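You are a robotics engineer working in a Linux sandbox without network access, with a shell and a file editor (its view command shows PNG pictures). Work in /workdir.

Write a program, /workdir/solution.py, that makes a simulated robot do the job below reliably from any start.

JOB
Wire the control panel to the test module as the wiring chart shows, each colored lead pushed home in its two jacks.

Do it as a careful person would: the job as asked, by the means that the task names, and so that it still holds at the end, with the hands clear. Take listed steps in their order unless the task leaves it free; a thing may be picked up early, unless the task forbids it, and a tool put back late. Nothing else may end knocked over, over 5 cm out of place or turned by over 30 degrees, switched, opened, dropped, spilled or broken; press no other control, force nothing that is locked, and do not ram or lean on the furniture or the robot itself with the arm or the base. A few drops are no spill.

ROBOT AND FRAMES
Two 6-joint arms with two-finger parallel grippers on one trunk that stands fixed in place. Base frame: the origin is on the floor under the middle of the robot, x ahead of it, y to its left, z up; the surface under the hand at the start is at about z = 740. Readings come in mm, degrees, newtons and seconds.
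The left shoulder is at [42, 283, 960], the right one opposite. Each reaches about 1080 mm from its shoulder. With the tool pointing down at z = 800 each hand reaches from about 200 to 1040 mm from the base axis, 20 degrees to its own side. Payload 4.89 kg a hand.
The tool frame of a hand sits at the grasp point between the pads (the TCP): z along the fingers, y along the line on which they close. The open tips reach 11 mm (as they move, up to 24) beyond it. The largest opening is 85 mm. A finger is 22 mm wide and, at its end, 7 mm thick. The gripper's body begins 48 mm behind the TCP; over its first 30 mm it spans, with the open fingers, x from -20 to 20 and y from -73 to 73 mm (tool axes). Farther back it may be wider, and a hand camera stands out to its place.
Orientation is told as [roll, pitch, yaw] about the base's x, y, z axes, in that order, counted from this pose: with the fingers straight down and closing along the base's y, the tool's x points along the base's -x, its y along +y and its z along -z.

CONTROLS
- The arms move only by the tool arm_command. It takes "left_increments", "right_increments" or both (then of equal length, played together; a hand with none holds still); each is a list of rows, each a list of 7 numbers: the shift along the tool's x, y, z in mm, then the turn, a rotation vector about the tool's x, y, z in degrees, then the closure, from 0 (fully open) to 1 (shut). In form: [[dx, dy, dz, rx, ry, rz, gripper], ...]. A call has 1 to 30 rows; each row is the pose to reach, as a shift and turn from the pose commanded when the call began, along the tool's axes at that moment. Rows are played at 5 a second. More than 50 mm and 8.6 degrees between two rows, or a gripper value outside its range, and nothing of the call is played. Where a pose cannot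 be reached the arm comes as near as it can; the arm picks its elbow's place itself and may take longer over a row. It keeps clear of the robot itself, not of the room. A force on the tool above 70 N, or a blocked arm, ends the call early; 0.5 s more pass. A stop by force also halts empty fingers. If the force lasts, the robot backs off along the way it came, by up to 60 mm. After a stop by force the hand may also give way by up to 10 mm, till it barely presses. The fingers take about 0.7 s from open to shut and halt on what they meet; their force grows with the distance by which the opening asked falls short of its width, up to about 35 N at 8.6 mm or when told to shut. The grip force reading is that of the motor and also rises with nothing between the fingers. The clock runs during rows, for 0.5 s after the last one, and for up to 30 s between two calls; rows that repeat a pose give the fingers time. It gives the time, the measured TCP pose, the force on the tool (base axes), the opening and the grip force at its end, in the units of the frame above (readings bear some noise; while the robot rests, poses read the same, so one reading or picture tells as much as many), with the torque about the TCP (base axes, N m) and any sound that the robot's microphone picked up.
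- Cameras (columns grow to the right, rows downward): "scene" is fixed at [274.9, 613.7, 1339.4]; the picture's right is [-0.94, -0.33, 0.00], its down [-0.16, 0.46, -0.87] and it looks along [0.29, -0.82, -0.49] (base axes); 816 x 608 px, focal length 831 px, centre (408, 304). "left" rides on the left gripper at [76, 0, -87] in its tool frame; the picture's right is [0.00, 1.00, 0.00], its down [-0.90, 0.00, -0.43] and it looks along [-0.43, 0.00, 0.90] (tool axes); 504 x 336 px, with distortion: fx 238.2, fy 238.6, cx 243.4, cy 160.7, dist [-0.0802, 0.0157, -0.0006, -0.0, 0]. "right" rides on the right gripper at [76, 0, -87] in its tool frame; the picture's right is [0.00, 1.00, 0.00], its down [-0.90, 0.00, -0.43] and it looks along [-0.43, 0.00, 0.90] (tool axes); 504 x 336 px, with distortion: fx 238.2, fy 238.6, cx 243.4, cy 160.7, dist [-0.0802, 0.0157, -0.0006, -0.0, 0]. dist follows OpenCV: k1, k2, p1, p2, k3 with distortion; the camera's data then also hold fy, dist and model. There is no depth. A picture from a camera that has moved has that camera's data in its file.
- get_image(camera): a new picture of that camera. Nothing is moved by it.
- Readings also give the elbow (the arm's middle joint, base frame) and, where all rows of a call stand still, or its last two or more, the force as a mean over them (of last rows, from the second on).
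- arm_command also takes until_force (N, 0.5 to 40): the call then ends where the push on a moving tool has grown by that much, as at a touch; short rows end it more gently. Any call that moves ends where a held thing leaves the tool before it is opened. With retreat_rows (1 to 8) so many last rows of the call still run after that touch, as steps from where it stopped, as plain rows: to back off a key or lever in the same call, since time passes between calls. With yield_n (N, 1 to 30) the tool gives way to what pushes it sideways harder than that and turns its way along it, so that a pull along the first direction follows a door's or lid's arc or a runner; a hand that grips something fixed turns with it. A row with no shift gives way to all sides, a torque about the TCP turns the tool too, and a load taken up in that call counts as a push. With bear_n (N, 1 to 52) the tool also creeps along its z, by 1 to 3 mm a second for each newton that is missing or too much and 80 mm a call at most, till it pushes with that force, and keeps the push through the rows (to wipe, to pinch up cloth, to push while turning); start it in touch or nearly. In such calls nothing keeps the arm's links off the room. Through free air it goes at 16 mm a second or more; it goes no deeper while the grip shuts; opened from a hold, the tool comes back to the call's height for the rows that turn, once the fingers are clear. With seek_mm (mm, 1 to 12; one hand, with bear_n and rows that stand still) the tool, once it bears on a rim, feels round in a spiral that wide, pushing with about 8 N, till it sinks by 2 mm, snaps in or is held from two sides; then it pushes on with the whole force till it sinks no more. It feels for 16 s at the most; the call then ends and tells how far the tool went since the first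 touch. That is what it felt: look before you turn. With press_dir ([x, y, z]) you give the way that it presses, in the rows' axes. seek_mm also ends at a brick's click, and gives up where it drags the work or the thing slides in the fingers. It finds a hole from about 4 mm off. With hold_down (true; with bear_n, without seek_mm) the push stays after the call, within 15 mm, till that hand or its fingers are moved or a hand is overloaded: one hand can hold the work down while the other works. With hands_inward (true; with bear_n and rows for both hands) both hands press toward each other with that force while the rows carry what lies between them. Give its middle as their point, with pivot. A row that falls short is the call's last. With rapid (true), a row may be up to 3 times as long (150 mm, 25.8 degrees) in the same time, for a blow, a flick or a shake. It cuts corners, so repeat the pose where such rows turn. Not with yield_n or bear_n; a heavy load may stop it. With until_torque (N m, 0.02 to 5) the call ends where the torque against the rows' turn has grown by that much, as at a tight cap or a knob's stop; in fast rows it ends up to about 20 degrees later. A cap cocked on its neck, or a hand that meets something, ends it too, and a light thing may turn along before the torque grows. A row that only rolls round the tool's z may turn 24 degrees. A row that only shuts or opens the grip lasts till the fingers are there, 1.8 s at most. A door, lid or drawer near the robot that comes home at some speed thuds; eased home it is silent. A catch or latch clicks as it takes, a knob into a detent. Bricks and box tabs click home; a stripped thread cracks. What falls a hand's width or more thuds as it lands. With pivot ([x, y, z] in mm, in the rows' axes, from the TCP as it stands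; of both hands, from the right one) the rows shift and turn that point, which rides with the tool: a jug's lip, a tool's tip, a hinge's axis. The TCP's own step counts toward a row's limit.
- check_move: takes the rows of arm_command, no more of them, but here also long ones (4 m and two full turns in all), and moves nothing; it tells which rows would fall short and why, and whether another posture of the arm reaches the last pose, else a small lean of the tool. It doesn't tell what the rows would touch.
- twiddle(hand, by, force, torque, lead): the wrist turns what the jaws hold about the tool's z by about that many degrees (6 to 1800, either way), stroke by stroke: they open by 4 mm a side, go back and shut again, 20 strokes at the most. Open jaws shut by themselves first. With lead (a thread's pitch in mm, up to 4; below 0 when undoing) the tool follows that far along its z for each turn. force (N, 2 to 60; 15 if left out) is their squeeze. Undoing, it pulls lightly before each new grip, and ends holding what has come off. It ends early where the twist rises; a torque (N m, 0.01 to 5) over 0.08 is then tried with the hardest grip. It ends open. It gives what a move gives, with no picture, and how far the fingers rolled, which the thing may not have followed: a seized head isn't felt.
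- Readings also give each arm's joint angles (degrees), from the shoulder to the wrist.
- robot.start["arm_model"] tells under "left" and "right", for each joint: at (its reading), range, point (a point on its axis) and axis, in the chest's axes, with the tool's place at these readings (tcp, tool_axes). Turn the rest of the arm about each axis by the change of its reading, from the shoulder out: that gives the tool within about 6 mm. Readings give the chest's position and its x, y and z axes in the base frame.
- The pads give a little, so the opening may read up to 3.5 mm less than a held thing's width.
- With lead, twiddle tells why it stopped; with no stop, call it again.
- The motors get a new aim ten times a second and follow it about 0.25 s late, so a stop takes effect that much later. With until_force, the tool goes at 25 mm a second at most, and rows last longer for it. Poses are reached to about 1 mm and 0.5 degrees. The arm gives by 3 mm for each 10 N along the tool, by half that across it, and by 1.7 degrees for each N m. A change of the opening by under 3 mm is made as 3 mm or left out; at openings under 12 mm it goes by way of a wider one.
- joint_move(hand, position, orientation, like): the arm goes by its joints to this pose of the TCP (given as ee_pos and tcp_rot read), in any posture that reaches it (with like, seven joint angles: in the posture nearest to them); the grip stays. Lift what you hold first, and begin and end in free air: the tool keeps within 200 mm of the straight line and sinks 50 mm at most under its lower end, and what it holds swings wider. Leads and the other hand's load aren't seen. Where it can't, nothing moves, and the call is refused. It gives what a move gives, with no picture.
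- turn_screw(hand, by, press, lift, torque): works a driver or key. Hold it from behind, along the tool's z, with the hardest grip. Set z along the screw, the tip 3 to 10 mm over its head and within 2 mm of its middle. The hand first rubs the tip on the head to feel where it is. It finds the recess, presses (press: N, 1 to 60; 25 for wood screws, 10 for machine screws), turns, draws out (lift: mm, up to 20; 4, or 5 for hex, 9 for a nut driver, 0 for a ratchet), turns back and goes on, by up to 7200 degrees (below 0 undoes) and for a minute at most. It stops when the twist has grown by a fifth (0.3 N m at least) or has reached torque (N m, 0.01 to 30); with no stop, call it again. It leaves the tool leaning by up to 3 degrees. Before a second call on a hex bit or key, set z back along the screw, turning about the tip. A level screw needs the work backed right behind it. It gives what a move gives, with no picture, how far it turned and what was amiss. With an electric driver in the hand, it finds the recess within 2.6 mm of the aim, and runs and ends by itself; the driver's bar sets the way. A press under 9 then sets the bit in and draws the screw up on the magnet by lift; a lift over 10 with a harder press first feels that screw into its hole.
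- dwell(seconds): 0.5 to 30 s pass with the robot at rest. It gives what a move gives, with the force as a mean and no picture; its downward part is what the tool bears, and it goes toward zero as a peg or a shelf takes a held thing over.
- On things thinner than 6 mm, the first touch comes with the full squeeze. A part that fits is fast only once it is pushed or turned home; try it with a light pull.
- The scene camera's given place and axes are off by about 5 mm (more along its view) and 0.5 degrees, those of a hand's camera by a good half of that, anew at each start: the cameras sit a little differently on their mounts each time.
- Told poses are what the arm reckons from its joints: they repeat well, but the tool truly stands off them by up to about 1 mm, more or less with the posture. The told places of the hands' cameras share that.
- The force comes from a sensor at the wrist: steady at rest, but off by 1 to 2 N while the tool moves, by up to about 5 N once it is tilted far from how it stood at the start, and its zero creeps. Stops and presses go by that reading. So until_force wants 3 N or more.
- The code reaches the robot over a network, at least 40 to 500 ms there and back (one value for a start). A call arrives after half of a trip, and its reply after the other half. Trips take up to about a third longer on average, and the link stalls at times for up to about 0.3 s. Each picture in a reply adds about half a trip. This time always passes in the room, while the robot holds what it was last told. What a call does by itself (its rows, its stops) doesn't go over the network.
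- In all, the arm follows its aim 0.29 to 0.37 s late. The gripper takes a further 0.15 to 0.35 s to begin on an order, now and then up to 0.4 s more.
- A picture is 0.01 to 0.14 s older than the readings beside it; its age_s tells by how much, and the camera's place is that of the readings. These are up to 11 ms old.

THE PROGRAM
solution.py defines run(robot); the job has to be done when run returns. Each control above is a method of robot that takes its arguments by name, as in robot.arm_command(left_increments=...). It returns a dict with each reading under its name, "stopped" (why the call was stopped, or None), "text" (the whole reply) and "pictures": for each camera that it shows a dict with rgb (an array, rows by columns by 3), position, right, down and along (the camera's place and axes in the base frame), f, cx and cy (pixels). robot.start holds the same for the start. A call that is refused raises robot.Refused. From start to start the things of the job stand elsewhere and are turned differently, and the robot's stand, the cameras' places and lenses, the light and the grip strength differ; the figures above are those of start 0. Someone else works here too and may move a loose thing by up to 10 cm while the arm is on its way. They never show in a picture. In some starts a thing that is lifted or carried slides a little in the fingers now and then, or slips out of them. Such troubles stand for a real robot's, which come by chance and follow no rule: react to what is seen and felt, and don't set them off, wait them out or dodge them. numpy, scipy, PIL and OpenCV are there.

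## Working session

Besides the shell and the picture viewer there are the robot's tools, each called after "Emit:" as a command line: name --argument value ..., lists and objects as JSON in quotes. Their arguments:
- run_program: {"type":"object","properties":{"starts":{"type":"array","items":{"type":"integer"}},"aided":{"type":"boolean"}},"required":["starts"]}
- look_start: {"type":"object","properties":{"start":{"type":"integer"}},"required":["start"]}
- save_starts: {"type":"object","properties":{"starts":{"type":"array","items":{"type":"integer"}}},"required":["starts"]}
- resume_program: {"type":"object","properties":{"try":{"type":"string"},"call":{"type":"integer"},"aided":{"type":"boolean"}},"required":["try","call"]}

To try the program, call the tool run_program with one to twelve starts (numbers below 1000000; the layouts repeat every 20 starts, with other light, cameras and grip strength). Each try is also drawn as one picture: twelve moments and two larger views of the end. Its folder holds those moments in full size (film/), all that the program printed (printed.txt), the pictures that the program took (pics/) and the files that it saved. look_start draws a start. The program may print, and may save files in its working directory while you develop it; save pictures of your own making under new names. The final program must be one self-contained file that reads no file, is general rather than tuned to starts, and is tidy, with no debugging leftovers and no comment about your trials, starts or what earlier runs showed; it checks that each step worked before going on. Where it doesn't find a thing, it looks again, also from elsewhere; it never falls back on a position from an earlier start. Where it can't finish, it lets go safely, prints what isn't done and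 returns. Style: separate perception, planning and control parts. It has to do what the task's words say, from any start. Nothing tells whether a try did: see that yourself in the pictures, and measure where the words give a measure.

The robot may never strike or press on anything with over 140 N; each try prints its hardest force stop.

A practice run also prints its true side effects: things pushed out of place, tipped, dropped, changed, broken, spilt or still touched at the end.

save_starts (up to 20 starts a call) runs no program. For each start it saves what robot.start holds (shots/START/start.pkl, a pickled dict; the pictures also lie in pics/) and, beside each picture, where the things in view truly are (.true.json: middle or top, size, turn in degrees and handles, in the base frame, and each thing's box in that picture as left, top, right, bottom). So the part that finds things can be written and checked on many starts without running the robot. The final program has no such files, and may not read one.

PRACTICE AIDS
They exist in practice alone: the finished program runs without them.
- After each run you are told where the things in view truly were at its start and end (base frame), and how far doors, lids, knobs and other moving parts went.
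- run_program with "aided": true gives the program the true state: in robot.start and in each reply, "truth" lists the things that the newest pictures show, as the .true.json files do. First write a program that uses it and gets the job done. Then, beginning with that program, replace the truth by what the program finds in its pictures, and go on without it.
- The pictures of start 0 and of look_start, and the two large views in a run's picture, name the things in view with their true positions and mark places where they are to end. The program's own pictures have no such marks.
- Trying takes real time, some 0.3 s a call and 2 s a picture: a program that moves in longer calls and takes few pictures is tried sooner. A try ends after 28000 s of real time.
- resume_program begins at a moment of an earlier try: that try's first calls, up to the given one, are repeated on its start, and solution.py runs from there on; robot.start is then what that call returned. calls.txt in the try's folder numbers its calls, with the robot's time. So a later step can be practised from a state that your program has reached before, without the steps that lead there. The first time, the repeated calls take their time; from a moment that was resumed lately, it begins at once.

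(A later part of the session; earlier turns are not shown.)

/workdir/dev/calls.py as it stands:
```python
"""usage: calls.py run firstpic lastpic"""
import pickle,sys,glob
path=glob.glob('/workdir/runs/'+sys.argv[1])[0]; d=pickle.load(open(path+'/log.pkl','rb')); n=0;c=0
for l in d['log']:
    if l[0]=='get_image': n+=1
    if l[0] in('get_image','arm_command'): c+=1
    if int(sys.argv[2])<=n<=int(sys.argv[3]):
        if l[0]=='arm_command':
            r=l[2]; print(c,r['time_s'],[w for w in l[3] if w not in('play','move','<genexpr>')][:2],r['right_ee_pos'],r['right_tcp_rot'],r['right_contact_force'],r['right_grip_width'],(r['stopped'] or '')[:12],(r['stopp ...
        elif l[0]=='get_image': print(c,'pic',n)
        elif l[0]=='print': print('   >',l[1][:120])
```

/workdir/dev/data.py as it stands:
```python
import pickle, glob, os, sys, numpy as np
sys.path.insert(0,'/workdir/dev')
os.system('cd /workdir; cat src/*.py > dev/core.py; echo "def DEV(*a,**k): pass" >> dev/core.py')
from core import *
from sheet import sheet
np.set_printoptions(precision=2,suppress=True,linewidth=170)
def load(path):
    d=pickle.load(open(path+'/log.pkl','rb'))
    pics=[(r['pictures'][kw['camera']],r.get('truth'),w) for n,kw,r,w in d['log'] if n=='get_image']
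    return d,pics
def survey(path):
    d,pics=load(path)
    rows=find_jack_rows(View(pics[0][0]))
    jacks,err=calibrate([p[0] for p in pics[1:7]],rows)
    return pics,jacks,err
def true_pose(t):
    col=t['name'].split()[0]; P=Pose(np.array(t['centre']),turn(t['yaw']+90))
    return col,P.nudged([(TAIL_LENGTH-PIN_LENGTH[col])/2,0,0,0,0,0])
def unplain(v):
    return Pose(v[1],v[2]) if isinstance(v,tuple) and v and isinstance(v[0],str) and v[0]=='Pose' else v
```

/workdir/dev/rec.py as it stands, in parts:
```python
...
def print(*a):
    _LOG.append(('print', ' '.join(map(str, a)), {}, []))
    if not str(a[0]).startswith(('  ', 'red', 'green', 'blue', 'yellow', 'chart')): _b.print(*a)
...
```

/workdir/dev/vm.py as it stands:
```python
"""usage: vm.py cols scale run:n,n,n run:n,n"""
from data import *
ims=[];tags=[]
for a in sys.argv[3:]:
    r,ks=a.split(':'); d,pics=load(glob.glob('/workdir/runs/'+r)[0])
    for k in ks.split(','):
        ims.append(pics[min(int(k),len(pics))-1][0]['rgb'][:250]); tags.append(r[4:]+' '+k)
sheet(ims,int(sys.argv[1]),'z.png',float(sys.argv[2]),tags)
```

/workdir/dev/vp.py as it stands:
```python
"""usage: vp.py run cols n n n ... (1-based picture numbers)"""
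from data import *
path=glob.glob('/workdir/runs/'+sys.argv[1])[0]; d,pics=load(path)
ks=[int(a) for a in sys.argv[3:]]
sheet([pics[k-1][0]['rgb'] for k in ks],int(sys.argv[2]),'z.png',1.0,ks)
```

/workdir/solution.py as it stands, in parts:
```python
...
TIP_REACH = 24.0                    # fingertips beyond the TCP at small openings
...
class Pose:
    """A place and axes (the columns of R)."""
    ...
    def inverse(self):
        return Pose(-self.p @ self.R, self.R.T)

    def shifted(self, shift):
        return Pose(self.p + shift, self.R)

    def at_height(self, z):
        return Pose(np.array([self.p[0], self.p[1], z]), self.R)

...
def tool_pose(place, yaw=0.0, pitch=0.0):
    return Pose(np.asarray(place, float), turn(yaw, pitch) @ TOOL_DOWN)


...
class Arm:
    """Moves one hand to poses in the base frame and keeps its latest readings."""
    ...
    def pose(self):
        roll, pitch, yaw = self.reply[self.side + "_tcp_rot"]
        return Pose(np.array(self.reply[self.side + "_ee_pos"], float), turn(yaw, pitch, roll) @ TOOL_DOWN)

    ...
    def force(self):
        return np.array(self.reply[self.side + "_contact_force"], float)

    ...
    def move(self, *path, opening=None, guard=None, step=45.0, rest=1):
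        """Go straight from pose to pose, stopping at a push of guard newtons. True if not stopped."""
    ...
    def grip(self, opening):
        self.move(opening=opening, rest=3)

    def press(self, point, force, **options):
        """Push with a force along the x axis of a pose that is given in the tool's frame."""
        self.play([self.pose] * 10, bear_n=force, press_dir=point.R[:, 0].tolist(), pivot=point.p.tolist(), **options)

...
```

```bash
cd /workdir/dev; python vt.py 010_start2 19 23 118 138 && python calls.py 010_start2 118 119 | cut -c1-180;  python calls.py 010_start2 19 25 | cut -c1-180
```

```text
325 pic 118
   >   grasp (-41, -41, 19.0, np.float64(3.2)) 109.5 415
326 728.7 ['go', 'take'] [639.9, 26.6, 844.1] [0.0, 0.0, -65.8] [0.3, -0.3, 0.8] 19.2   
327 732.9 ['take', 'wire_next'] [638.7, 26.7, 767.2] [-0.1, 0.0, -65.3] [0.0, -0.3, 1.0] 19.2   
328 pic 119
329 735.6 ['grip', 'take'] [638.6, 26.7, 767.3] [-0.1, 0.0, -65.3] [-0.5, 0.0, 0.9] 3.0   
330 737.3 ['take', 'wire_next'] [635.7, 34.4, 767.9] [-0.1, 0.0, -65.3] [0.3, -1.9, 1.2] 2.2 stopped in r : the force on the tool changed by as much as  
331 738.8 ['ease_off', 'take'] [635.1, 26.9, 768.1] [-0.1, 0.0, -65.3] [-0.1, 0.4, 0.7] 3.0   
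   >   Setback: the plug had to be drawn into the open first
332 741.2 ['grip', 'let_go'] [635.2, 26.9, 768.1] [-0.1, 0.0, -65.3] [0.0, 0.4, 0.6] 19.6   
333 745.7 ['rise', 'let_go'] [635.1, 27.2, 851.9] [-0.1, 0.0, -65.3] [0.6, -0.5, 0.6] 19.6   
334 749.1 ['go', 'travel'] [556.2, 44.8, 994.3] [-0.2, -8.1, -0.5] [0.0, -0.9, 0.3] 85.1   
48 pic 19
   >   grasp (19, -5, 19.0, np.float64(1.5)) 13.8 217
49 105.8 ['go', 'take'] [615.3, 17.7, 843.2] [0.1, 0.2, -28.4] [-0.7, 0.5, 0.0] 19.2   
50 110.0 ['take', 'wire_next'] [616.7, 18.6, 771.0] [0.1, 0.2, -27.9] [0.0, 0.3, 2.1] 19.2 stopped in r : the force on the tool changed by as much as  
   >   descent stopped [0.7 0.5 5.6]
   >   Setback: the fingers came down on something
51 114.4 ['rise', 'let_go'] [616.2, 18.6, 851.2] [0.0, 0.2, -27.9] [0.5, 0.1, 0.2] 19.2   
52 116.8 ['go', 'travel'] [555.8, 44.5, 995.2] [0.1, -8.2, -0.2] [-0.1, -0.2, 0.1] 85.1   
53 pic 20
   > yellow 2 [600.  29. 746.] -29 7 116.8
54 123.9 ['go', 'travel'] [672.4, 39.3, 857.2] [-0.2, 0.3, -28.8] [-0.1, -0.3, 0.0] 60.3   
55 pic 21
56 126.5 ['go', 'travel'] [590.3, -17.8, 858.4] [-0.1, -0.2, -33.1] [0.1, 0.4, 0.3] 60.3   
57 pic 22
58 129.4 ['go', 'travel'] [591.9, 34.0, 843.6] [0.2, 0.2, -29.2] [-0.1, 0.0, 0.6] 40.3   
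59 pic 23
   >   grasp (15, -5, 19.0, np.float64(1.5)) 13.7 227
60 132.0 ['go', 'take'] [613.3, 21.0, 843.7] [-0.2, -0.2, -29.7] [-0.5, 0.2, 0.0] 19.2   
61 136.2 ['take', 'wire_next'] [613.1, 20.9, 771.0] [-0.1, -0.2, -29.7] [0.5, 0.5, 1.7] 19.2 stopped in r : the force on the tool changed by as much as  
   >   descent stopped [-0.1 -0.2  5.6]
62 138.4 ['take', 'wire_next'] [591.1, 33.5, 771.9] [-0.1, -0.2, -29.7] [0.7, 0.1, 0.0] 19.2   
63 139.8 ['take', 'wire_next'] [595.7, 31.4, 771.9] [0.3, 0.2, -29.2] [-0.1, 0.2, 0.4] 19.2   
64 pic 24
65 142.9 ['grip', 'take'] [595.7, 31.4, 772.1] [0.3, 0.1, -29.2] [0.0, 0.4, 1.0] 13.3   
66 146.7 ['move_plug', 'lift_out'] [585.8, 37.2, 825.7] [0.3, 0.1, -29.2] [-0.1, 0.0, -0.7] 13.3   
67 152.0 ['move_plug', 'carry'] [611.3, 137.7, 825.0] [0.0, 0.3, -0.4] [-0.4, -0.2, -0.1] 13.3   
68 pic 25
   >   held [-6.3 -0.2 -0. ] [ 0.5  0.5 -0.8] [0.94 0.06 1.  ] 13.3
   >   Setback: the plug has slid in the fingers
69 154.3 ['let_go', 'wire'] [619.9, 129.8, 825.0] [0.1, -0.2, 0.1] [-0.5, 0.5, 0.3] 13.3   
70 157.8 ['let_go', 'wire'] [620.1, 130.3, 771.9] [0.1, -0.2, 0.1] [-0.1, 0.2, 0.8] 13.3 stopped in r : the force on the tool changed by as much as  
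71 159.7 ['grip', 'let_go'] [620.1, 130.3, 772.0] [0.1, -0.2, 0.1] [0.2, 0.4, 0.0] 23.3   
72 164.1 ['rise', 'let_go'] [620.6, 130.4, 851.7] [0.1, -0.2, 0.1] [-0.2, 0.3, -0.1] 23.3   
73 166.3 ['go', 'travel'] [555.0, 44.2, 994.5] [-0.1, -8.1, -0.1] [0.0, -0.5, 0.2] 85.1   
```

View /workdir/dev/z.png

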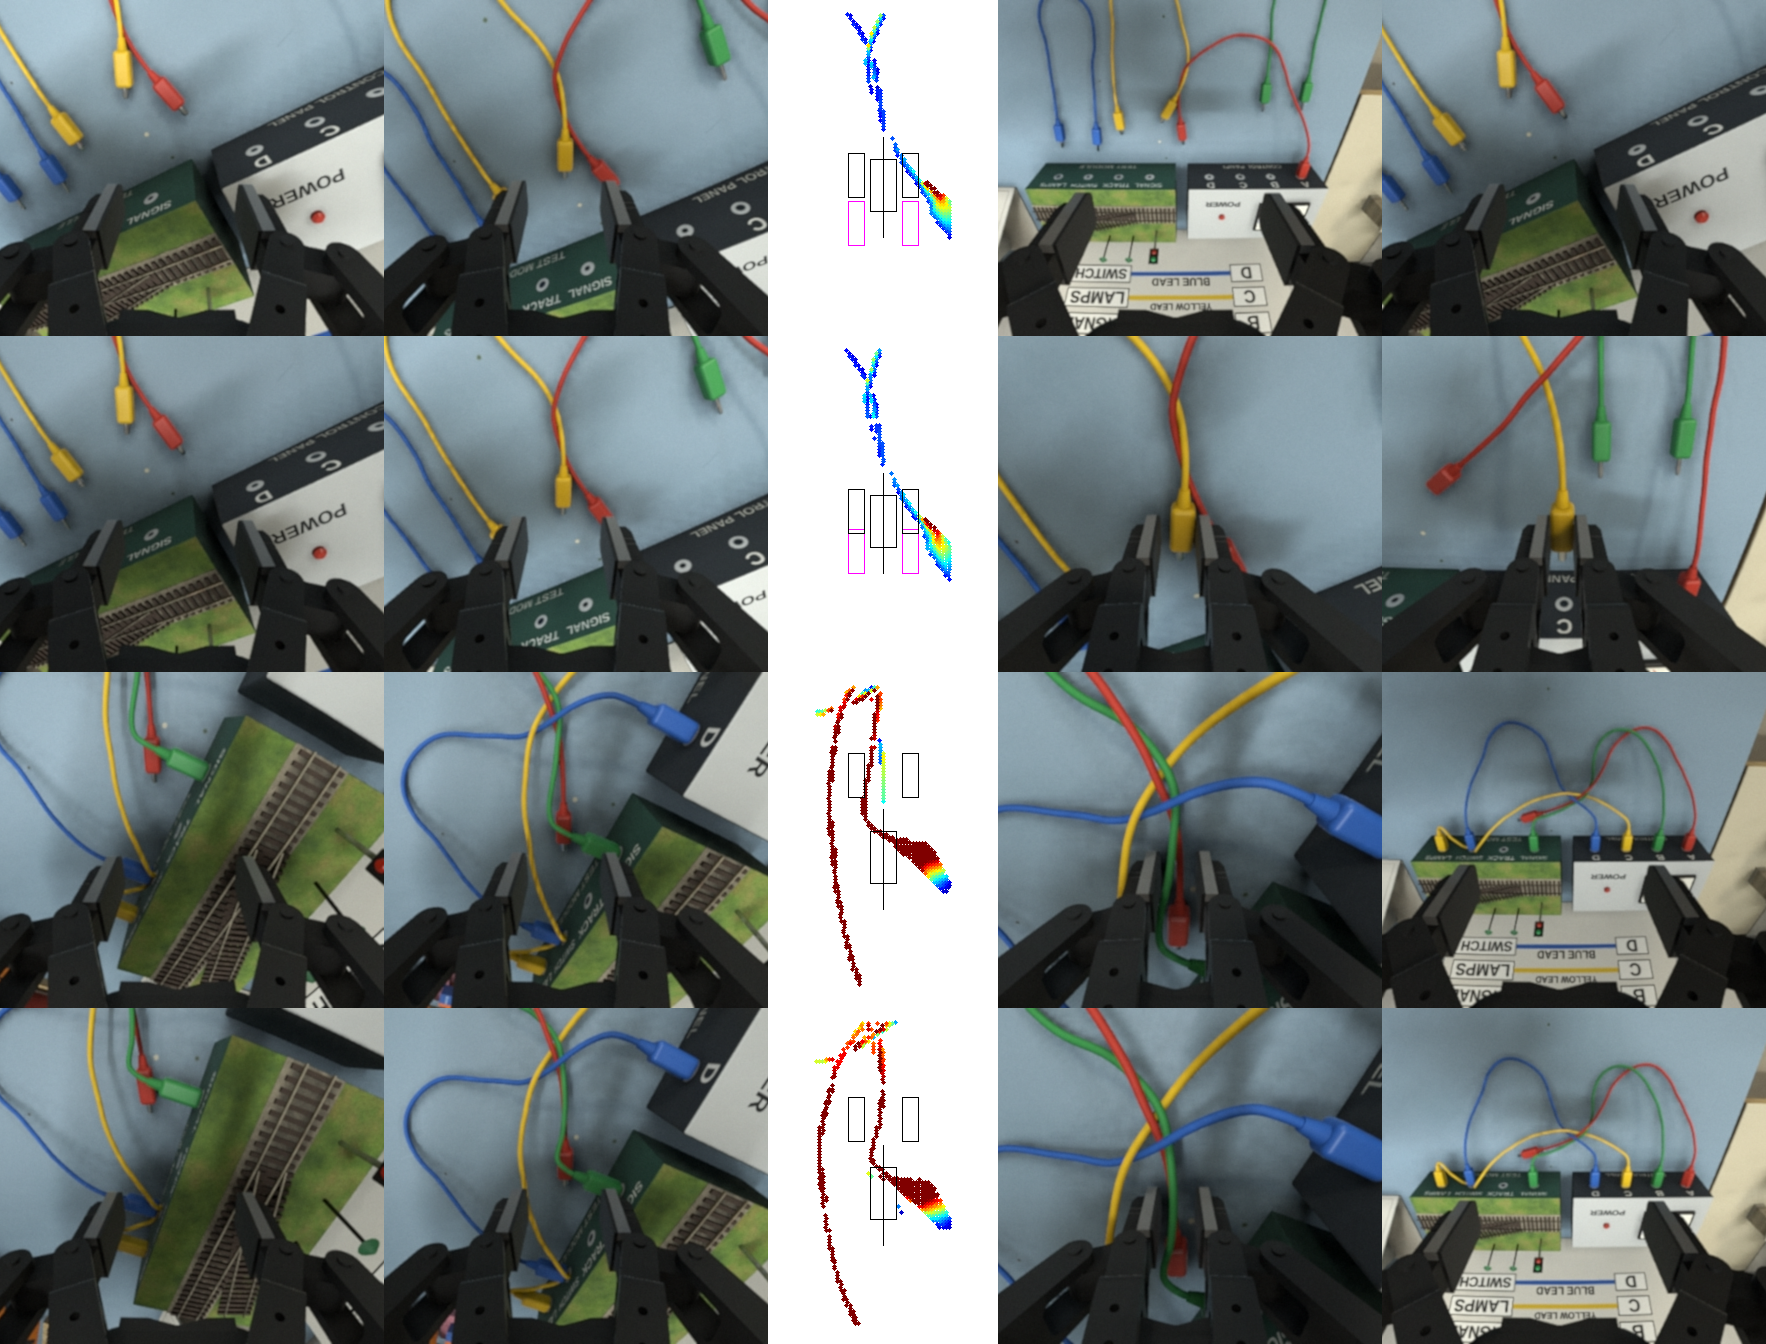

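```bash
cd /workdir; python - <<'EOF'
import pickle,numpy as np
d=pickle.load(open('runs/010_start10/log.pkl','rb')); n=0; last={}
for l in d['log']:
    if l[0]=='get_image':
        n+=1
        if n>62: print(n,[(t['name'][0],np.round(t['centre'],1).tolist(),round(t['yaw'])) for t in l[2].get('truth',[]) if t['name']=='blue plug'])
EOF
python dev/calls.py 010_start10 66 200 | grep -v "travel" | cut -c1-150 | head -70; cd dev; python vp.py 010_start10 3 66 67 68 69 70 72
```

```text
63 [('b', [572.0, -176.0, 746.0], -50), ('b', [683.0, -247.0, 780.0], -90)]
64 [('b', [572.0, -176.0, 746.0], -50), ('b', [683.0, -247.0, 780.0], -90)]
65 [('b', [572.0, -176.0, 746.0], -50), ('b', [683.0, -247.0, 780.0], -90)]
66 [('b', [572.0, -176.0, 746.0], -50), ('b', [683.0, -247.0, 780.0], -90)]
67 [('b', [573.0, -173.0, 746.0], -46), ('b', [683.0, -247.0, 780.0], -90)]
68 [('b', [620.0, -60.0, 800.0], -90), ('b', [683.0, -247.0, 780.0], -90)]
69 [('b', [680.0, -59.0, 780.0], -90), ('b', [683.0, -247.0, 780.0], -90)]
70 [('b', [680.0, -60.0, 780.0], -89), ('b', [683.0, -247.0, 780.0], -90)]
201 pic 66
   >   grasp (-33, -5, 19.0, np.float64(1.5)) 15.8 493
202 485.3 ['go', 'take'] [544.2, -199.7, 844.2] [-0.1, -0.1, 40.3] [0.5, 0.5, 0.1] 19.3   
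203 489.6 ['take', 'wire_next'] [543.9, -199.4, 765.5] [-0.1, -0.1, 40.3] [0.2, 0.2, 0.5] 18.7   
204 492.1 ['take', 'wire_next'] [568.7, -177.8, 765.3] [-0.1, -0.1, 40.3] [-0.4, -0.8, 0.1] 19.3   
205 493.6 ['take', 'wire_next'] [566.0, -181.1, 765.3] [-0.1, -0.1, 40.3] [-0.1, -0.5, -0.4] 19.3   
206 pic 67
207 496.0 ['grip', 'take'] [566.0, -181.1, 765.2] [-0.1, -0.1, 39.8] [0.3, -0.7, -0.4] 13.1   
208 499.8 ['move_plug', 'lift_out'] [556.8, -189.1, 818.6] [-0.1, -0.1, 39.8] [0.0, -0.3, -0.3] 13.1   
209 506.6 ['move_plug', 'carry'] [608.8, -59.9, 818.4] [0.3, 0.4, 0.4] [-0.5, -1.0, 0.1] 13.1   
210 pic 68
   >   held [ 2.2 -0.4 -0. ] [  0.5 -11.7  -0.5] [0.86 0.14 1.  ] 13.1
211 511.1 ['move_plug', 'insert'] [653.1, -59.6, 799.4] [-0.4, 0.1, -0.1] [-0.6, -0.3, 0.3] 12.8   
212 512.5 ['move_plug', 'insert'] [657.1, -59.7, 798.4] [0.1, -0.1, -0.2] [-0.5, -0.7, 0.4] 12.8   
213 514.3 ['insert', 'wire_next'] [660.7, -59.2, 798.7] [0.1, -0.1, -0.1] [-1.1, 0.3, 0.4] 12.8 stopped in r : the force on the tool changed by as muc
214 518.7 ['press', 'insert'] [669.8, -59.4, 798.9] [-0.2, 1.0, 0.3] [-6.8, -0.7, 1.2] 12.8 stopped in r ): it sank and bears again, or is held from t
   >   push 14.8 [-6.1  0.4  0.1] [-0.2  1.   0.3] True
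215 521.1 ['grip', 'insert'] [669.8, -59.4, 798.9] [-0.2, 1.0, 0.3] [-0.2, -0.5, -0.1] 25.9   
218 pic 69
   >   missing 4
220 533.1 ['press_again', 'take_stock'] [672.6, -151.7, 800.4] [-0.1, 0.0, -0.1] [-0.5, -0.9, 1.0] 25.9   
221 535.3 ['grip', 'press_again'] [672.6, -151.3, 800.7] [0.0, 0.0, 0.0] [0.2, 1.9, 0.9] 12.8   
222 538.3 ['press', 'press_again'] [673.7, -151.2, 801.3] [-0.1, 1.8, 0.0] [-29.0, 0.3, 1.0] 12.8   
223 541.1 ['grip', 'press_again'] [673.6, -151.3, 801.4] [-0.1, 1.8, 0.0] [-0.3, -0.6, 0.2] 25.9   
227 552.6 ['press_again', 'wire'] [672.7, 84.3, 800.4] [0.1, 0.1, -0.1] [-0.3, 0.0, 0.2] 25.9   
228 554.6 ['grip', 'press_again'] [672.6, 84.4, 800.6] [0.1, 0.1, -0.1] [-0.5, 0.7, 0.2] 13.1   
229 557.6 ['press', 'press_again'] [673.4, 84.8, 800.7] [0.0, 1.5, 0.0] [-27.3, 0.0, 1.1] 12.8   
230 560.5 ['grip', 'press_again'] [673.3, 84.8, 800.6] [0.0, 1.5, 0.0] [0.0, -0.1, -0.1] 25.9   
233 568.8 ['press_again', 'wire'] [671.7, 35.9, 799.8] [-0.1, -0.1, 0.0] [-0.5, -0.2, 0.5] 25.9   
234 571.0 ['grip', 'press_again'] [671.5, 36.3, 799.9] [0.2, 0.4, 0.1] [-1.8, 2.3, 0.0] 13.1   
235 574.1 ['press', 'press_again'] [672.4, 36.8, 799.7] [0.2, 1.5, -0.1] [-26.3, 1.1, 1.7] 12.8   
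236 576.9 ['grip', 'press_again'] [672.4, 36.8, 799.8] [0.2, 1.5, -0.1] [-0.5, -0.2, 0.3] 25.9   
239 585.5 ['press_again', 'wire'] [672.1, -11.9, 800.0] [-0.1, -0.3, -0.1] [-0.5, 0.0, -0.2] 25.9   
240 587.5 ['grip', 'press_again'] [671.9, -11.6, 800.1] [0.0, -0.3, 0.0] [-1.1, 1.5, -0.5] 13.1   
241 590.5 ['press', 'press_again'] [672.9, -11.4, 800.2] [-0.1, 1.2, 0.1] [-25.6, 1.0, 1.2] 12.8   
242 593.4 ['grip', 'press_again'] [672.9, -11.4, 800.2] [-0.1, 1.3, 0.1] [-0.5, -0.2, 0.2] 25.9   
245 601.7 ['press_again', 'wire'] [672.0, -59.9, 801.0] [0.0, 0.3, 0.1] [0.0, 0.1, 0.0] 25.9   
246 604.0 ['grip', 'press_again'] [672.1, -59.8, 801.0] [0.4, 0.1, 0.2] [-0.1, 0.8, 0.3] 13.1   
247 607.0 ['press', 'press_again'] [675.2, -59.6, 800.9] [0.2, 1.8, 0.3] [-28.9, -0.1, 2.0] 12.8   
248 610.3 ['grip', 'press_again'] [674.1, -59.6, 801.1] [0.2, 1.9, 0.3] [0.1, -0.2, -0.2] 25.9   
250 613.9 ['ease_off', 'rise'] [672.8, -59.8, 820.6] [0.1, 0.2, 0.3] [-0.2, -0.5, 0.3] 25.9   
253 621.7 ['press_again', 'wire'] [671.8, -151.6, 807.3] [0.2, 0.2, -0.1] [-0.6, 0.3, 1.0] 25.9 stopped in r : the force on the tool changed by as muc
   >   not pressed 4
256 629.8 ['press_again', 'wire'] [671.9, -200.3, 799.7] [-0.3, 0.0, 0.2] [0.2, 0.3, 0.1] 25.9   
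257 631.9 ['grip', 'press_again'] [671.7, -199.7, 799.8] [-0.1, 0.1, 0.3] [-0.6, 2.7, 0.1] 13.1   
258 634.9 ['press', 'press_again'] [672.6, -199.2, 799.7] [-0.4, 1.7, 0.2] [-27.5, -0.4, 2.5] 12.8   
259 637.4 ['grip', 'press_again'] [672.5, -199.2, 799.7] [-0.3, 1.7, 0.1] [-0.1, 0.2, -0.1] 25.9   
262 645.7 ['press_again', 'wire'] [671.5, -247.5, 799.9] [0.0, -0.1, -0.4] [-0.7, 0.3, 0.0] 25.9   
263 647.9 ['grip', 'press_again'] [671.4, -247.4, 799.9] [0.1, -0.1, -0.3] [-1.0, 0.8, 0.1] 13.1   
264 650.9 ['press', 'press_again'] [672.4, -247.2, 799.9] [0.0, 1.5, -0.3] [-27.6, -0.4, 2.1] 12.8   
265 653.4 ['grip', 'press_again'] [672.3, -247.3, 799.9] [0.0, 1.5, -0.2] [-0.5, 0.2, 0.1] 25.9   
268 661.8 ['press_again', 'wire'] [672.1, -295.9, 800.2] [0.1, -0.1, -0.2] [-0.2, -0.2, 0.5] 25.9   
269 664.0 ['grip', 'press_again'] [672.0, -295.6, 800.2] [0.1, -0.1, 0.3] [-1.0, 1.2, 0.4] 13.1   
270 667.0 ['press', 'press_again'] [672.9, -295.2, 800.3] [-0.2, 1.3, -0.2] [-29.4, 0.1, 2.0] 12.8   
271 669.9 ['grip', 'press_again'] [672.9, -295.3, 800.3] [-0.2, 1.3, -0.1] [-0.7, -0.1, 0.4] 25.9   
274 pic 70
   >   missing 5
276 682.0 ['press_again', 'take_stock'] [671.1, -199.8, 799.6] [0.1, 0.2, 0.1] [-0.5, -0.1, 0.3] 25.9   
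277 684.3 ['grip', 'press_again'] [671.0, -199.5, 799.8] [0.0, -0.1, -0.2] [-1.2, 1.9, 0.2] 13.1   
278 687.3 ['press', 'press_again'] [672.0, -199.2, 799.9] [-0.2, 1.5, -0.2] [-28.4, -0.4, 2.6] 12.8   
279 689.9 ['grip', 'press_again'] [671.9, -199.3, 799.9] [-0.1, 1.5, -0.1] [-0.7, -0.1, 0.0] 25.9   
   > All four leads are plugged in as the chart shows.
   > seated 8 failures 1 695.7Traceback (most recent call last):
  File "/workdir/dev/vp.py", line 5, in <module>
    sheet([pics[k-1][0]['rgb'] for k in ks],int(sys.argv[2]),'z.png',1.0,ks)
           ~~~~^^^^^
IndexError: list index out of range
```

View /workdir/dev/z.png

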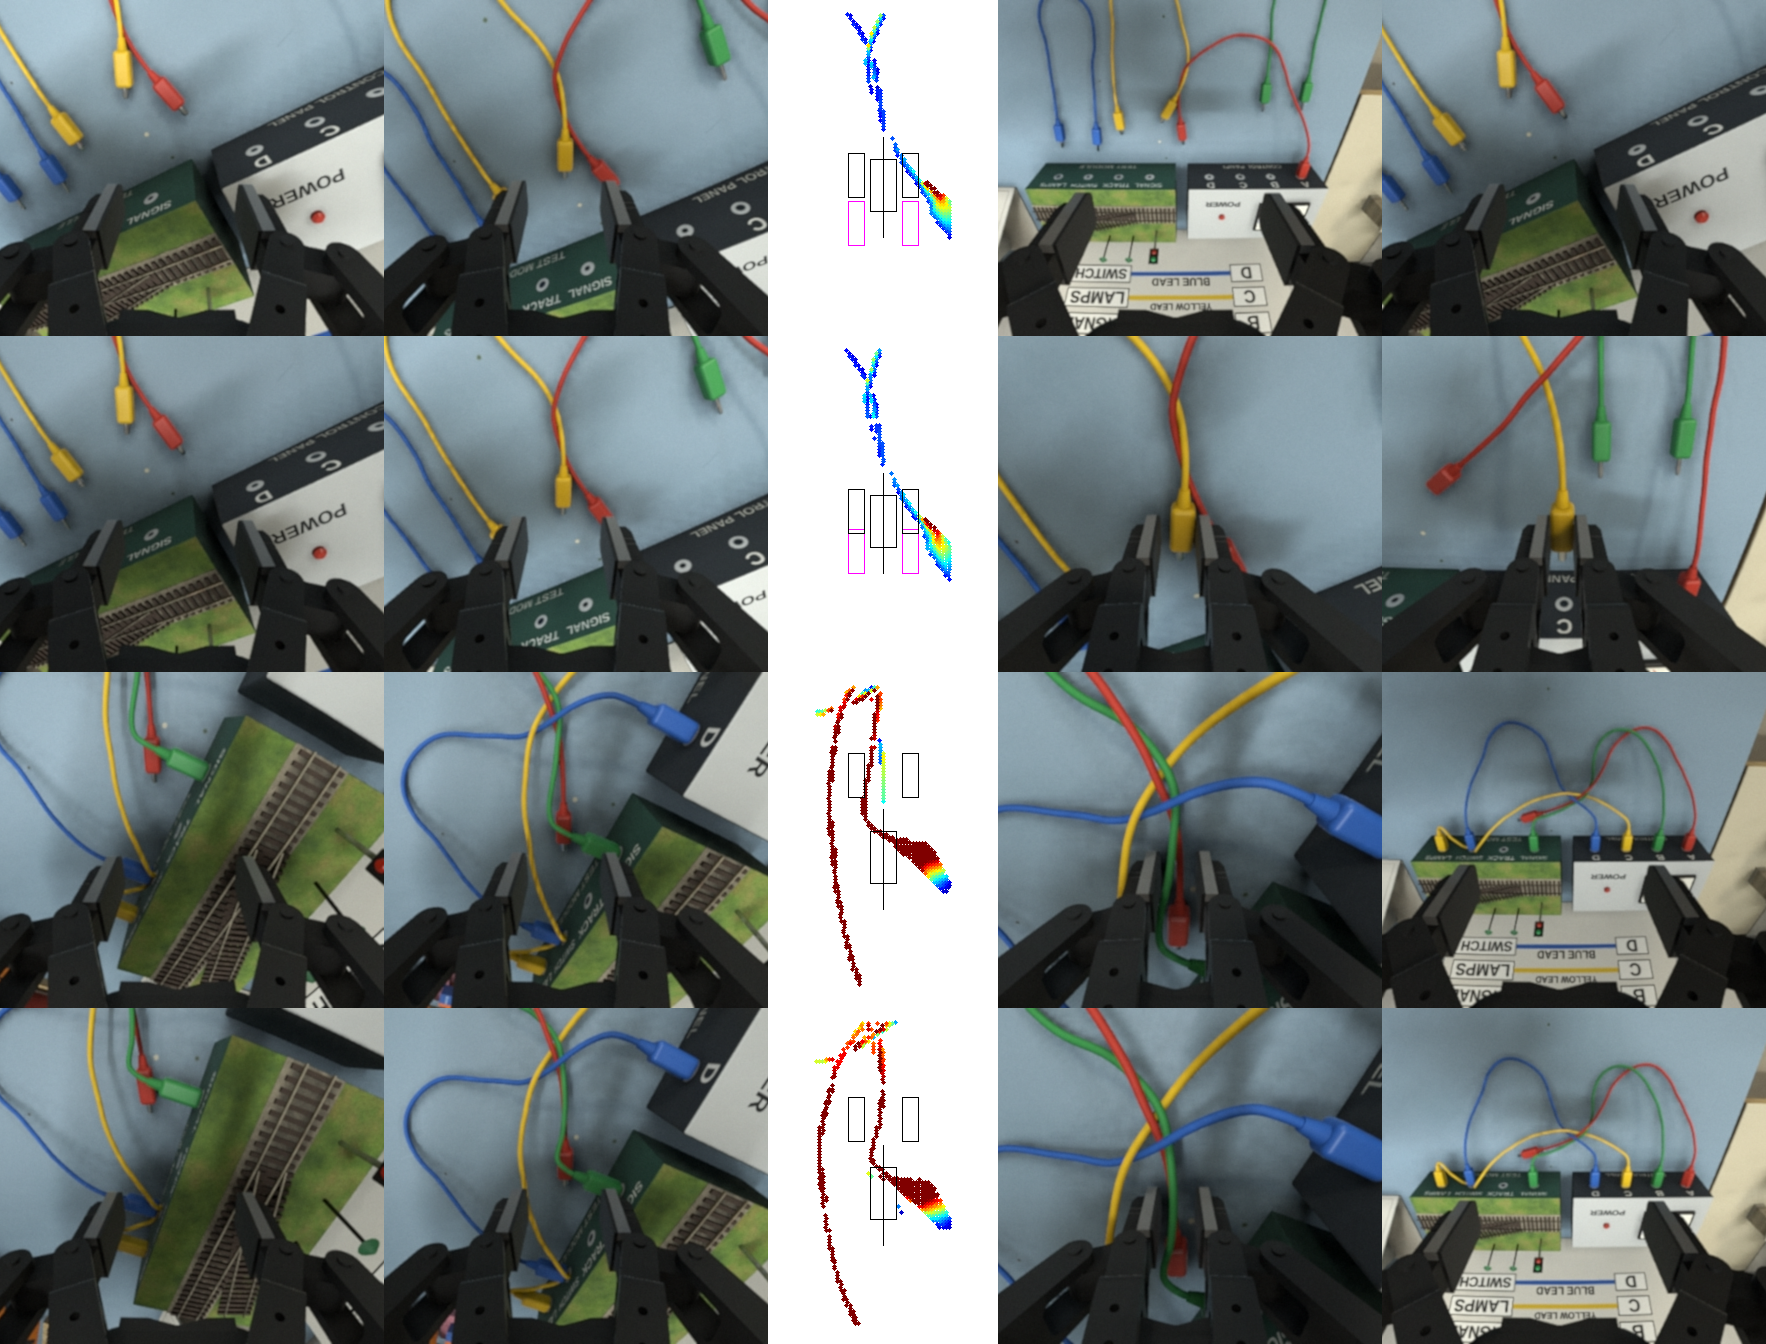

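```bash
cd /workdir; cat > dev/x2.py <<'EOF'

def run(robot):
    arm = Arm(robot, "right")
    def say(tag):
        r = robot.get_image(camera="right")
        t = [(np.round(t['centre'],1).tolist(), round(t['yaw'],1)) for t in r.get('truth',[]) if t['name']=='blue plug' and t['centre'][1]>-100]
        print(tag, arm.pose.p.round(1), arm.force.round(1), arm.sounds, t); arm.sounds=''
    seat = Pose(np.array([682.0,-59.3,780]), np.eye(3))
    tool = seat * tool_pose([-9, 0, TIP_REACH - 4])
    pt = tool.inverse()*seat
    arm.move(tool.at_height(860), opening=26, rest=2)
    arm.move(tool, guard=4, step=10); arm.grip(0); say('gripped')
    arm.press(pt, 45, yield_n=2); say('45N')
    arm.grip(26); arm.grip(0); say('regrip')
    arm.move(arm.pose.shifted([-3,0,0]), step=1, rest=2); say('pull3')
    arm.move(arm.pose.shifted([-3,0,0]), step=1, rest=2); say('pull6')
    arm.move(arm.pose.shifted([-2,0,0]), step=1, rest=2); say('pull8')
    arm.press(pt, 28, yield_n=2); say('28N')
    arm.grip(26); say('open')
    arm.grip(0); say('regrip')
    arm.move(arm.pose.shifted([-9,0,0]), step=2, rest=2); say('pull9')
    for k in range(6):
        arm.move(arm.pose.shifted([2,0,0]), step=1, rest=2); say('fw')
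    arm.grip(26); say('open')
    arm.move(tool.at_height(860), guard=4); say('up')
EOF
cat src/*.py dev/x2.py | sed 's/^ *DEV(.*//' > solution.py; grep -n "^274\|^ *274" runs/010_start10/calls.txt | cut -c1-200
```

```text
274:274 676.1 s get_image
```

Emit:
resume_program --try "010_start10" --call 274 --aided true

```text
start 10: the program ran to its end; ended at 733 s after 39 calls; force stops 0; side effects: wr yellow lead is still touched; picture: runs/011_start10/film.png
truly, at the start (base frame, mm): green lead middle [472.0, 58.0, 743.0]; green plug middle [577.0, 110.0, 746.0], turned -78.0 degrees; green plug middle [589.0, 53.0, 746.0], turned -78.0 degrees; red lead middle [534.0, -16.0, 743.0]; red plug middle [649.0, -7.0, 746.0], turned -100.0 degrees; red plug middle [639.0, -64.0, 746.0], turned -100.0 degrees; yellow lead middle [539.0, -187.0, 743.0]; yellow plug middle [651.0, -168.0, 746.0], turned -91.0 degrees; yellow plug middle [650.0, -226.0, 746.0], turned -91.0 degrees; blue lead middle [416.0, -226.0, 742.0]; blue plug middle [533.0, -229.0, 746.0], turned -106.0 degrees; blue plug middle [518.0, -285.0, 746.0], turned -106.0 degrees; new decoder middle [610.0, -455.0, 755.0], turned -90.0 degrees; antistatic pad middle [610.0, -455.0, 746.0], turned -90.0 degrees; track signal middle [635.0, 320.0, 781.0], turned 180.0 degrees; stone abutment middle [700.0, 285.0, 770.0], turned -90.0 degrees
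truly, at the end (base frame, mm): green lead middle [629.0, -47.0, 765.0]; green plug middle [684.0, 37.0, 780.0], turned -90.0 degrees; green plug middle [683.0, -151.0, 780.0], turned -90.0 degrees; red lead middle [614.0, -52.0, 762.0]; red plug middle [681.0, 85.0, 780.0], turned -90.0 degrees; red plug middle [681.0, -199.0, 780.0], turned -90.0 degrees; yellow lead middle [664.0, -139.0, 781.0]; yellow plug middle [681.0, -11.0, 780.0], turned -90.0 degrees; yellow plug middle [681.0, -295.0, 780.0], turned -91.0 degrees; blue lead middle [579.0, -155.0, 760.0]; blue plug middle [681.0, -60.0, 780.0], turned -89.0 degrees; blue plug middle [683.0, -247.0, 780.0], turned -90.0 degrees; wiring chart middle [928.0, -99.0, 885.0], turned -89.0 degrees; stone abutment middle [700.0, 285.0, 770.0], turned -90.0 degrees; short stone pier middle [790.0, 275.0, 774.0], turned -90.0 degrees; track signal middle [635.0, 320.0, 781.0], turned 180.0 degrees
gripped [672.6 -59.2 799.6] [-0.3 -1.1  0.1]  [([680.0, -59.0, 780.0], -90.0)]
45N [682.  -59.4 797.8] [-42.7  -2.4   0.9]  [([682.0, -59.0, 779.0], -90.0)]
regrip [681.  -59.7 797.8] [-3.8 -0.5  0.9]  [([680.0, -59.0, 780.0], -90.0)]
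pull3 [681.9 -59.6 798. ] [-36.5  -1.4  -0.9]  [([681.0, -60.0, 780.0], -89.0)]
pull6 [681.7 -59.6 797.8] [-25.    1.7  -2.9]  [([681.0, -60.0, 780.0], -89.0)]
pull8 [681.6 -59.6 797.8] [-20.3   0.   -3.5]  [([681.0, -60.0, 780.0], -89.0)]
28N [681.6 -59.7 797.8] [-27.7  -1.5  -0.3]  [([681.0, -60.0, 780.0], -89.0)]
open [680.7 -59.3 797.5] [-1.9  1.7 -0.4]  [([681.0, -60.0, 780.0], -89.0)]
regrip [680.6 -59.5 797.5] [-0.8 -0.7 -0.1]  [([680.0, -60.0, 780.0], -89.0)]
pull9 [680.6 -59.5 797.1] [-2.6  2.1 -5.9]  [([681.0, -59.0, 780.0], -90.0)]
fw [680.6 -59.4 797.1] [-6.8  0.6 -4.7]  [([681.0, -59.0, 780.0], -90.0)]
fw [680.7 -59.5 797.2] [-12.1   1.8  -3.5]  [([681.0, -59.0, 780.0], -90.0)]
fw [680.8 -59.5 797.3] [-18.6   1.1  -2.2]  [([681.0, -59.0, 780.0], -90.0)]
fw [681.2 -59.5 797.4] [-25.3   0.   -0.6]  [([681.0, -59.0, 780.0], -90.0)]
fw [681.2 -59.6 797.5] [-29.5  -1.6   0. ]  [([681.0, -59.0, 780.0], -90.0)]
fw [681.4 -59.6 797.6] [-36.1  -2.7   1.5]  [([681.0, -59.0, 780.0], -90.0)]
open [680.7 -59.4 797.6] [-1.4  1.7 -0.3]  [([681.0, -60.0, 780.0], -89.0)]
up [680.6 -59.2 800.9] [-4.   0.4  1.7]  [([681.0, -60.0, 780.0], -89.0)]
```

```bash
cd /workdir/dev; python vm.py 2 1.4 010_start10:63,68,69,70 && ls ../runs/011_start10 && tail -42 ../runs/011_start10/calls.txt | head -20 | cut -c1-250
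```

```text
calls.txt
film
film.png
pics
printed.txt
solution.py
272 673.2 s arm_command
273 675.8 s arm_command
274 676.1 s get_image
275 678.7 s arm_command
276 682.2 s arm_command
277 684.4 s arm_command
278 684.7 s get_image
279 687.9 s arm_command
280 688.3 s get_image
281 691.5 s arm_command
282 693.4 s arm_command
283 693.8 s get_image
284 696.1 s arm_command
285 696.4 s get_image
286 698.5 s arm_command
287 698.8 s get_image
288 701.0 s arm_command
289 701.4 s get_image
290 704.5 s arm_command
291 704.8 s get_image
```

View /workdir/dev/z.png

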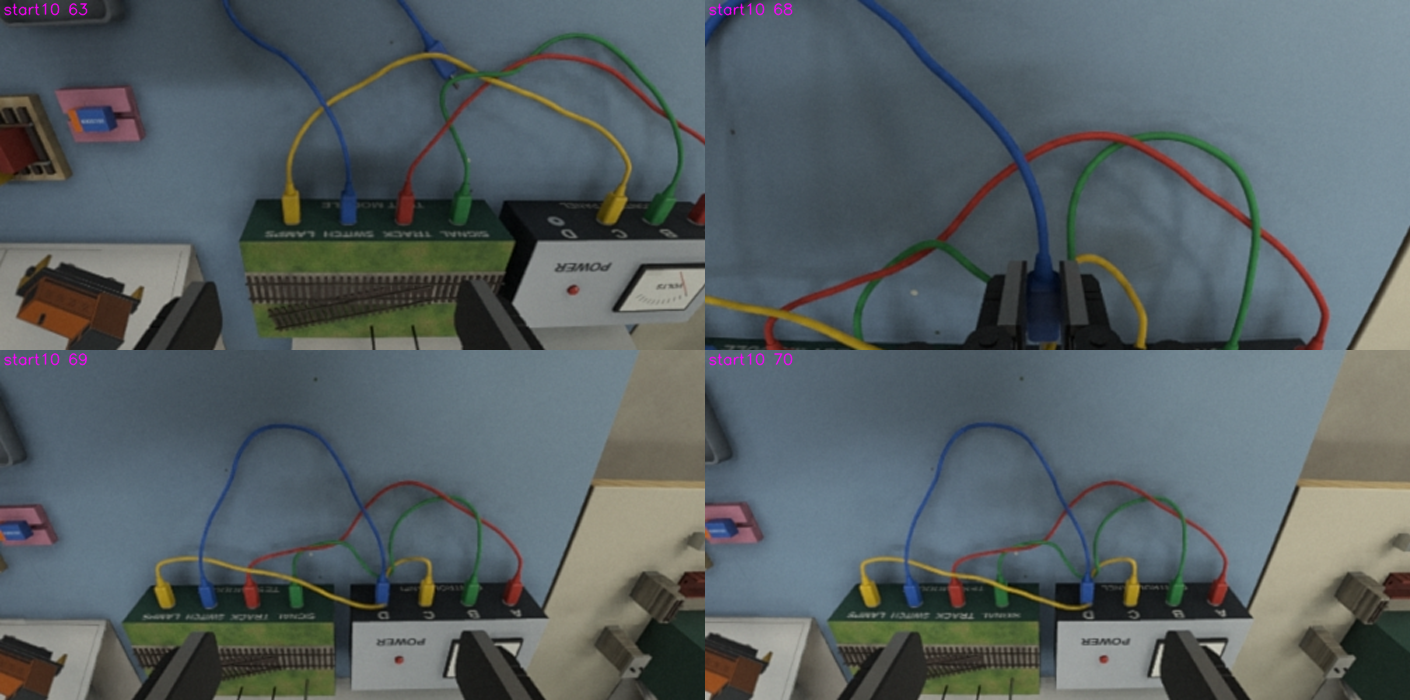

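```bash
cd /workdir; python dev/calls.py 010_start10 69 69 | sed -n 4,14p | cut -c1-130; python - <<'EOF'
import pickle,numpy as np
d=pickle.load(open('runs/010_start10/log.pkl','rb')); c=0
for l in d['log']:
    if l[0] in('get_image','arm_command'): c+=1
    if l[0]=='arm_command' and c in (214,222,223,224): print(c,{k:(v if 'incr' not in k else v[-1]) for k,v in l[1].items()},'\n',[x for x in l[2]['text'].split('\n') if not x.startswith(('left','chest','right_j','right_el'))][:12])
EOF
```

```text
220 533.1 ['press_again', 'take_stock'] [672.6, -151.7, 800.4] [-0.1, 0.0, -0.1] [-0.5, -0.9, 1.0] 25.9   
221 535.3 ['grip', 'press_again'] [672.6, -151.3, 800.7] [0.0, 0.0, 0.0] [0.2, 1.9, 0.9] 12.8   
222 538.3 ['press', 'press_again'] [673.7, -151.2, 801.3] [-0.1, 1.8, 0.0] [-29.0, 0.3, 1.0] 12.8   
223 541.1 ['grip', 'press_again'] [673.6, -151.3, 801.4] [-0.1, 1.8, 0.0] [-0.3, -0.6, 0.2] 25.9   
224 544.4 ['rise', 'travel'] [682.6, -151.6, 854.5] [0.2, 0.0, 0.0] [0.0, 0.3, 0.0] 25.9   
225 546.8 ['go', 'travel'] [553.0, -105.2, 994.6] [-0.2, -8.2, 0.0] [0.5, -0.3, -0.2] 85.1   
226 549.4 ['go', 'travel'] [672.1, 83.5, 851.8] [0.1, 0.1, -0.1] [-0.2, 0.0, -0.1] 25.9   
227 552.6 ['press_again', 'wire'] [672.7, 84.3, 800.4] [0.1, 0.1, -0.1] [-0.3, 0.0, 0.2] 25.9   
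228 554.6 ['grip', 'press_again'] [672.6, 84.4, 800.6] [0.1, 0.1, -0.1] [-0.5, 0.7, 0.2] 13.1   
229 557.6 ['press', 'press_again'] [673.4, 84.8, 800.7] [0.0, 1.5, 0.0] [-27.3, 0.0, 1.1] 12.8   
230 560.5 ['grip', 'press_again'] [673.3, 84.8, 800.6] [0.0, 1.5, 0.0] [0.0, -0.1, -0.1] 25.9   
214 {'right_increments': [0.0, 0.0, 0.0, 0.0, 0.0, 0.0, 1.0], 'bear_n': 25, 'press_dir': [-1.0, 0.0, 0.0], 'pivot': [-5.3696001550331145, 0.0, 18.583438722702954], 'seek_mm': 5} 
 ['time_s: 518.7', 'right_ee_pos: [669.8, -59.4, 798.9]', 'right_tcp_rot: [-0.2, 1.0, 0.3]', 'right_contact_force: [-6.8, -0.7, 1.2]', 'right_mean force: [-9.94, -0.6, 0.99]', 'right_torque: [0.07, 0.03, 0.04]', 'right_grip_width: 12.8', 'right_gripper_force: 24.4', "right joints allow a turn about the tool's z of: [150.0, -190.0]", 'the right tool went since the first touch: [7.5, -0.2, 0.0]', 'heard: snap', 'stopped in row 10 (right hand): it sank and bears again, or is held from two sides; the commanded pose is now the measured one']
222 {'right_increments': [0.0, 0.0, 0.0, 0.0, 0.0, 0.0, 1.0], 'bear_n': 28, 'press_dir': [-1.0, 3.8168158753072225e-20, 0.0], 'pivot': [-9.0, 0.0, 20.0], 'yield_n': 2} 
 ['time_s: 538.3', 'right_ee_pos: [673.7, -151.2, 801.3]', 'right_tcp_rot: [-0.1, 1.8, 0.0]', 'right_contact_force: [-29.0, 0.3, 1.0]', 'right_mean force: [-24.01, -0.35, 3.07]', 'right_torque: [0.07, 0.48, 0.0]', 'right_grip_width: 12.8', 'right_gripper_force: 24.8', "right joints allow a turn about the tool's z of: [160.0, -180.0]"]
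223 {'right_increments': [0.0, 0.0, 0.0, 0.0, 0.0, 0.0, 0.6941]} 
 ['time_s: 541.1', 'right_ee_pos: [673.6, -151.3, 801.4]', 'right_tcp_rot: [-0.1, 1.8, 0.0]', 'right_contact_force: [-0.3, -0.6, 0.2]', 'right_mean force: [-0.48, -0.5, 0.21]', 'right_torque: [0.02, -0.03, 0.01]', 'right_grip_width: 25.9', 'right_gripper_force: 0.2', "right joints allow a turn about the tool's z of: [160.0, -180.0]"]
224 {'right_increments': [1.5933, -0.0885, -50.7, 0.0, 0.0, 0.0, 0.6941], 'until_force': 4.0} 
 ['time_s: 544.4', 'right_ee_pos: [682.6, -151.6, 854.5]', 'right_tcp_rot: [0.2, 0.0, 0.0]', 'right_contact_force: [0.0, 0.3, 0.0]', 'right_torque: [-0.05, -0.03, 0.01]', 'right_grip_width: 25.9', 'right_gripper_force: 0.1', "right joints allow a turn about the tool's z of: [160.0, -180.0]"]
```

```bash
cd /workdir/dev; python vm.py 4 0.8 010_start2:258,259,261,262,253,257,279,281 && python - <<'EOF'
import glob,json,numpy as np
ys=[];xs=[]
for f in sorted(glob.glob('/workdir/shots/*/')):
    T={}
    for g in glob.glob(f+'**/*.true.json',recursive=True):
        j=json.load(open(g)); j=j if isinstance(j,list) else j.get('things',j.get('truth'))
        for t in j: T[(t['name'],tuple(np.round(t['centre'])))]=t
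    pl=np.array([k[1] for k in T if k[0].endswith('plug')]); s=[k[1] for k in T if k[0]=='track signal']; d=[k[1] for k in T if k[0]=='new decoder']
    if s: cy=s[0][1]-425; fx=s[0][0]+60
    elif d: cy=d[0][1]+350; fx=d[0][0]+85
    else: continue
    ys+= [pl[:,1].min()-cy,pl[:,1].max()-cy]; xs+=[pl[:,0].min()-fx,pl[:,0].max()-fx]
print(min(ys),max(ys),min(xs),max(xs),len(ys))
EOF
```

```text
-273.0 231.0 -208.0 -27.0 40
```

View /workdir/dev/z.png

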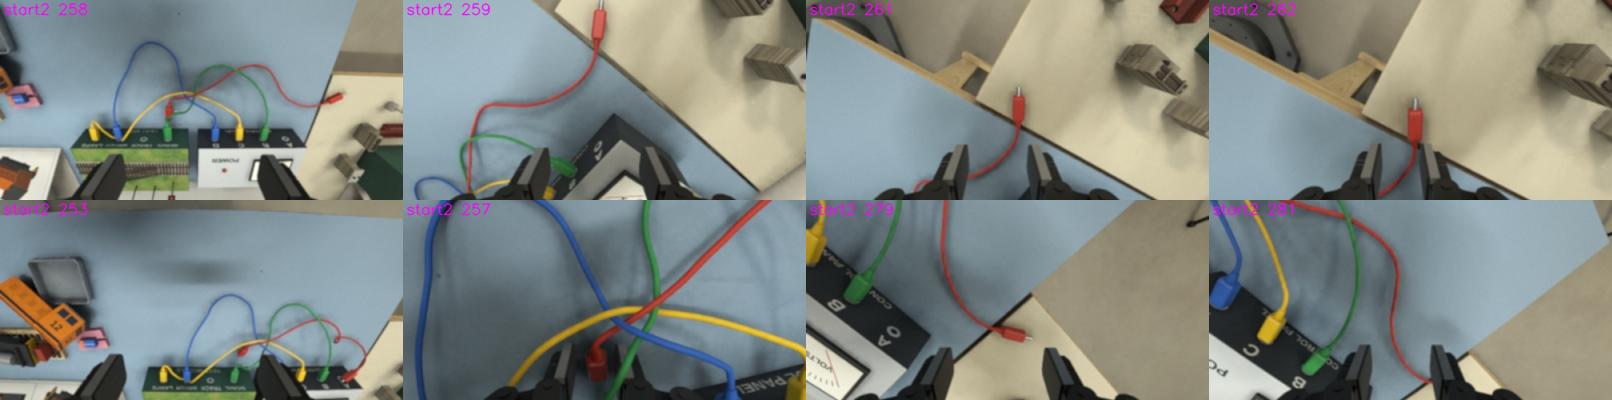

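```bash
cd /workdir; python dev/calls.py 010_start2 261 262 | cut -c1-220 | head; python - <<'EOF'
import pickle,numpy as np
d=pickle.load(open('runs/010_start2/log.pkl','rb')); n=0
for l in d['log']:
    if l[0]=='get_image':
        n+=1
        if n==261: print([(t['name'],t['centre'],t['yaw']) for t in l[2]['truth'] if t['name']=='red plug'])
    if l[0]=='DEV' and l[1]=='take' and n==261: print(l[2]['plug'],l[2]['grasp'])
EOF
```

```text
762 pic 261
   >   grasp (-5, -5, 26.0, np.float64(1.5)) 2.0 119
763 1648.9 ['go', 'take'] [605.1, 317.4, 853.6] [0.3, 0.1, -60.0] [-0.5, 0.2, 0.5] 26.3   
764 1652.0 ['take', 'wire_next'] [612.9, 320.9, 808.6] [0.5, 0.2, -60.0] [-0.3, 0.0, 0.8] 26.3   
765 pic 262
766 1654.5 ['grip', 'take'] [612.9, 320.9, 808.6] [0.5, 0.2, -60.0] [-0.1, 0.1, 0.8] 0.0   
   >   width 0.0
   >   Setback: the fingers don't hold the plug alone
767 1656.4 ['grip', 'let_go'] [612.9, 320.9, 808.6] [0.5, 0.2, -60.0] [-0.4, -0.1, 0.9] 20.0   
768 1658.8 ['rise', 'let_go'] [611.8, 319.0, 841.1] [1.0, 0.3, -60.0] [0.0, 0.1, 0.0] 20.0   
[('red plug', [620.0, 333.0, 746.0], -149.0), ('red plug', [651.0, 1.0, 750.0], -99.0)]
('Pose', array([620.86453866, 331.99983278, 746.63794186]), array([[-0.49614725, -0.86337859, -0.09173507],
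       [ 0.86255954, -0.50220773,  0.06146893],
       [-0.09914102, -0.04862932,  0.99388442]])) {'landing': -5, 'place': -5, 'opening': 26.0, 'tips': np.float64(741.363962640038), 'draw': 0.0}
```

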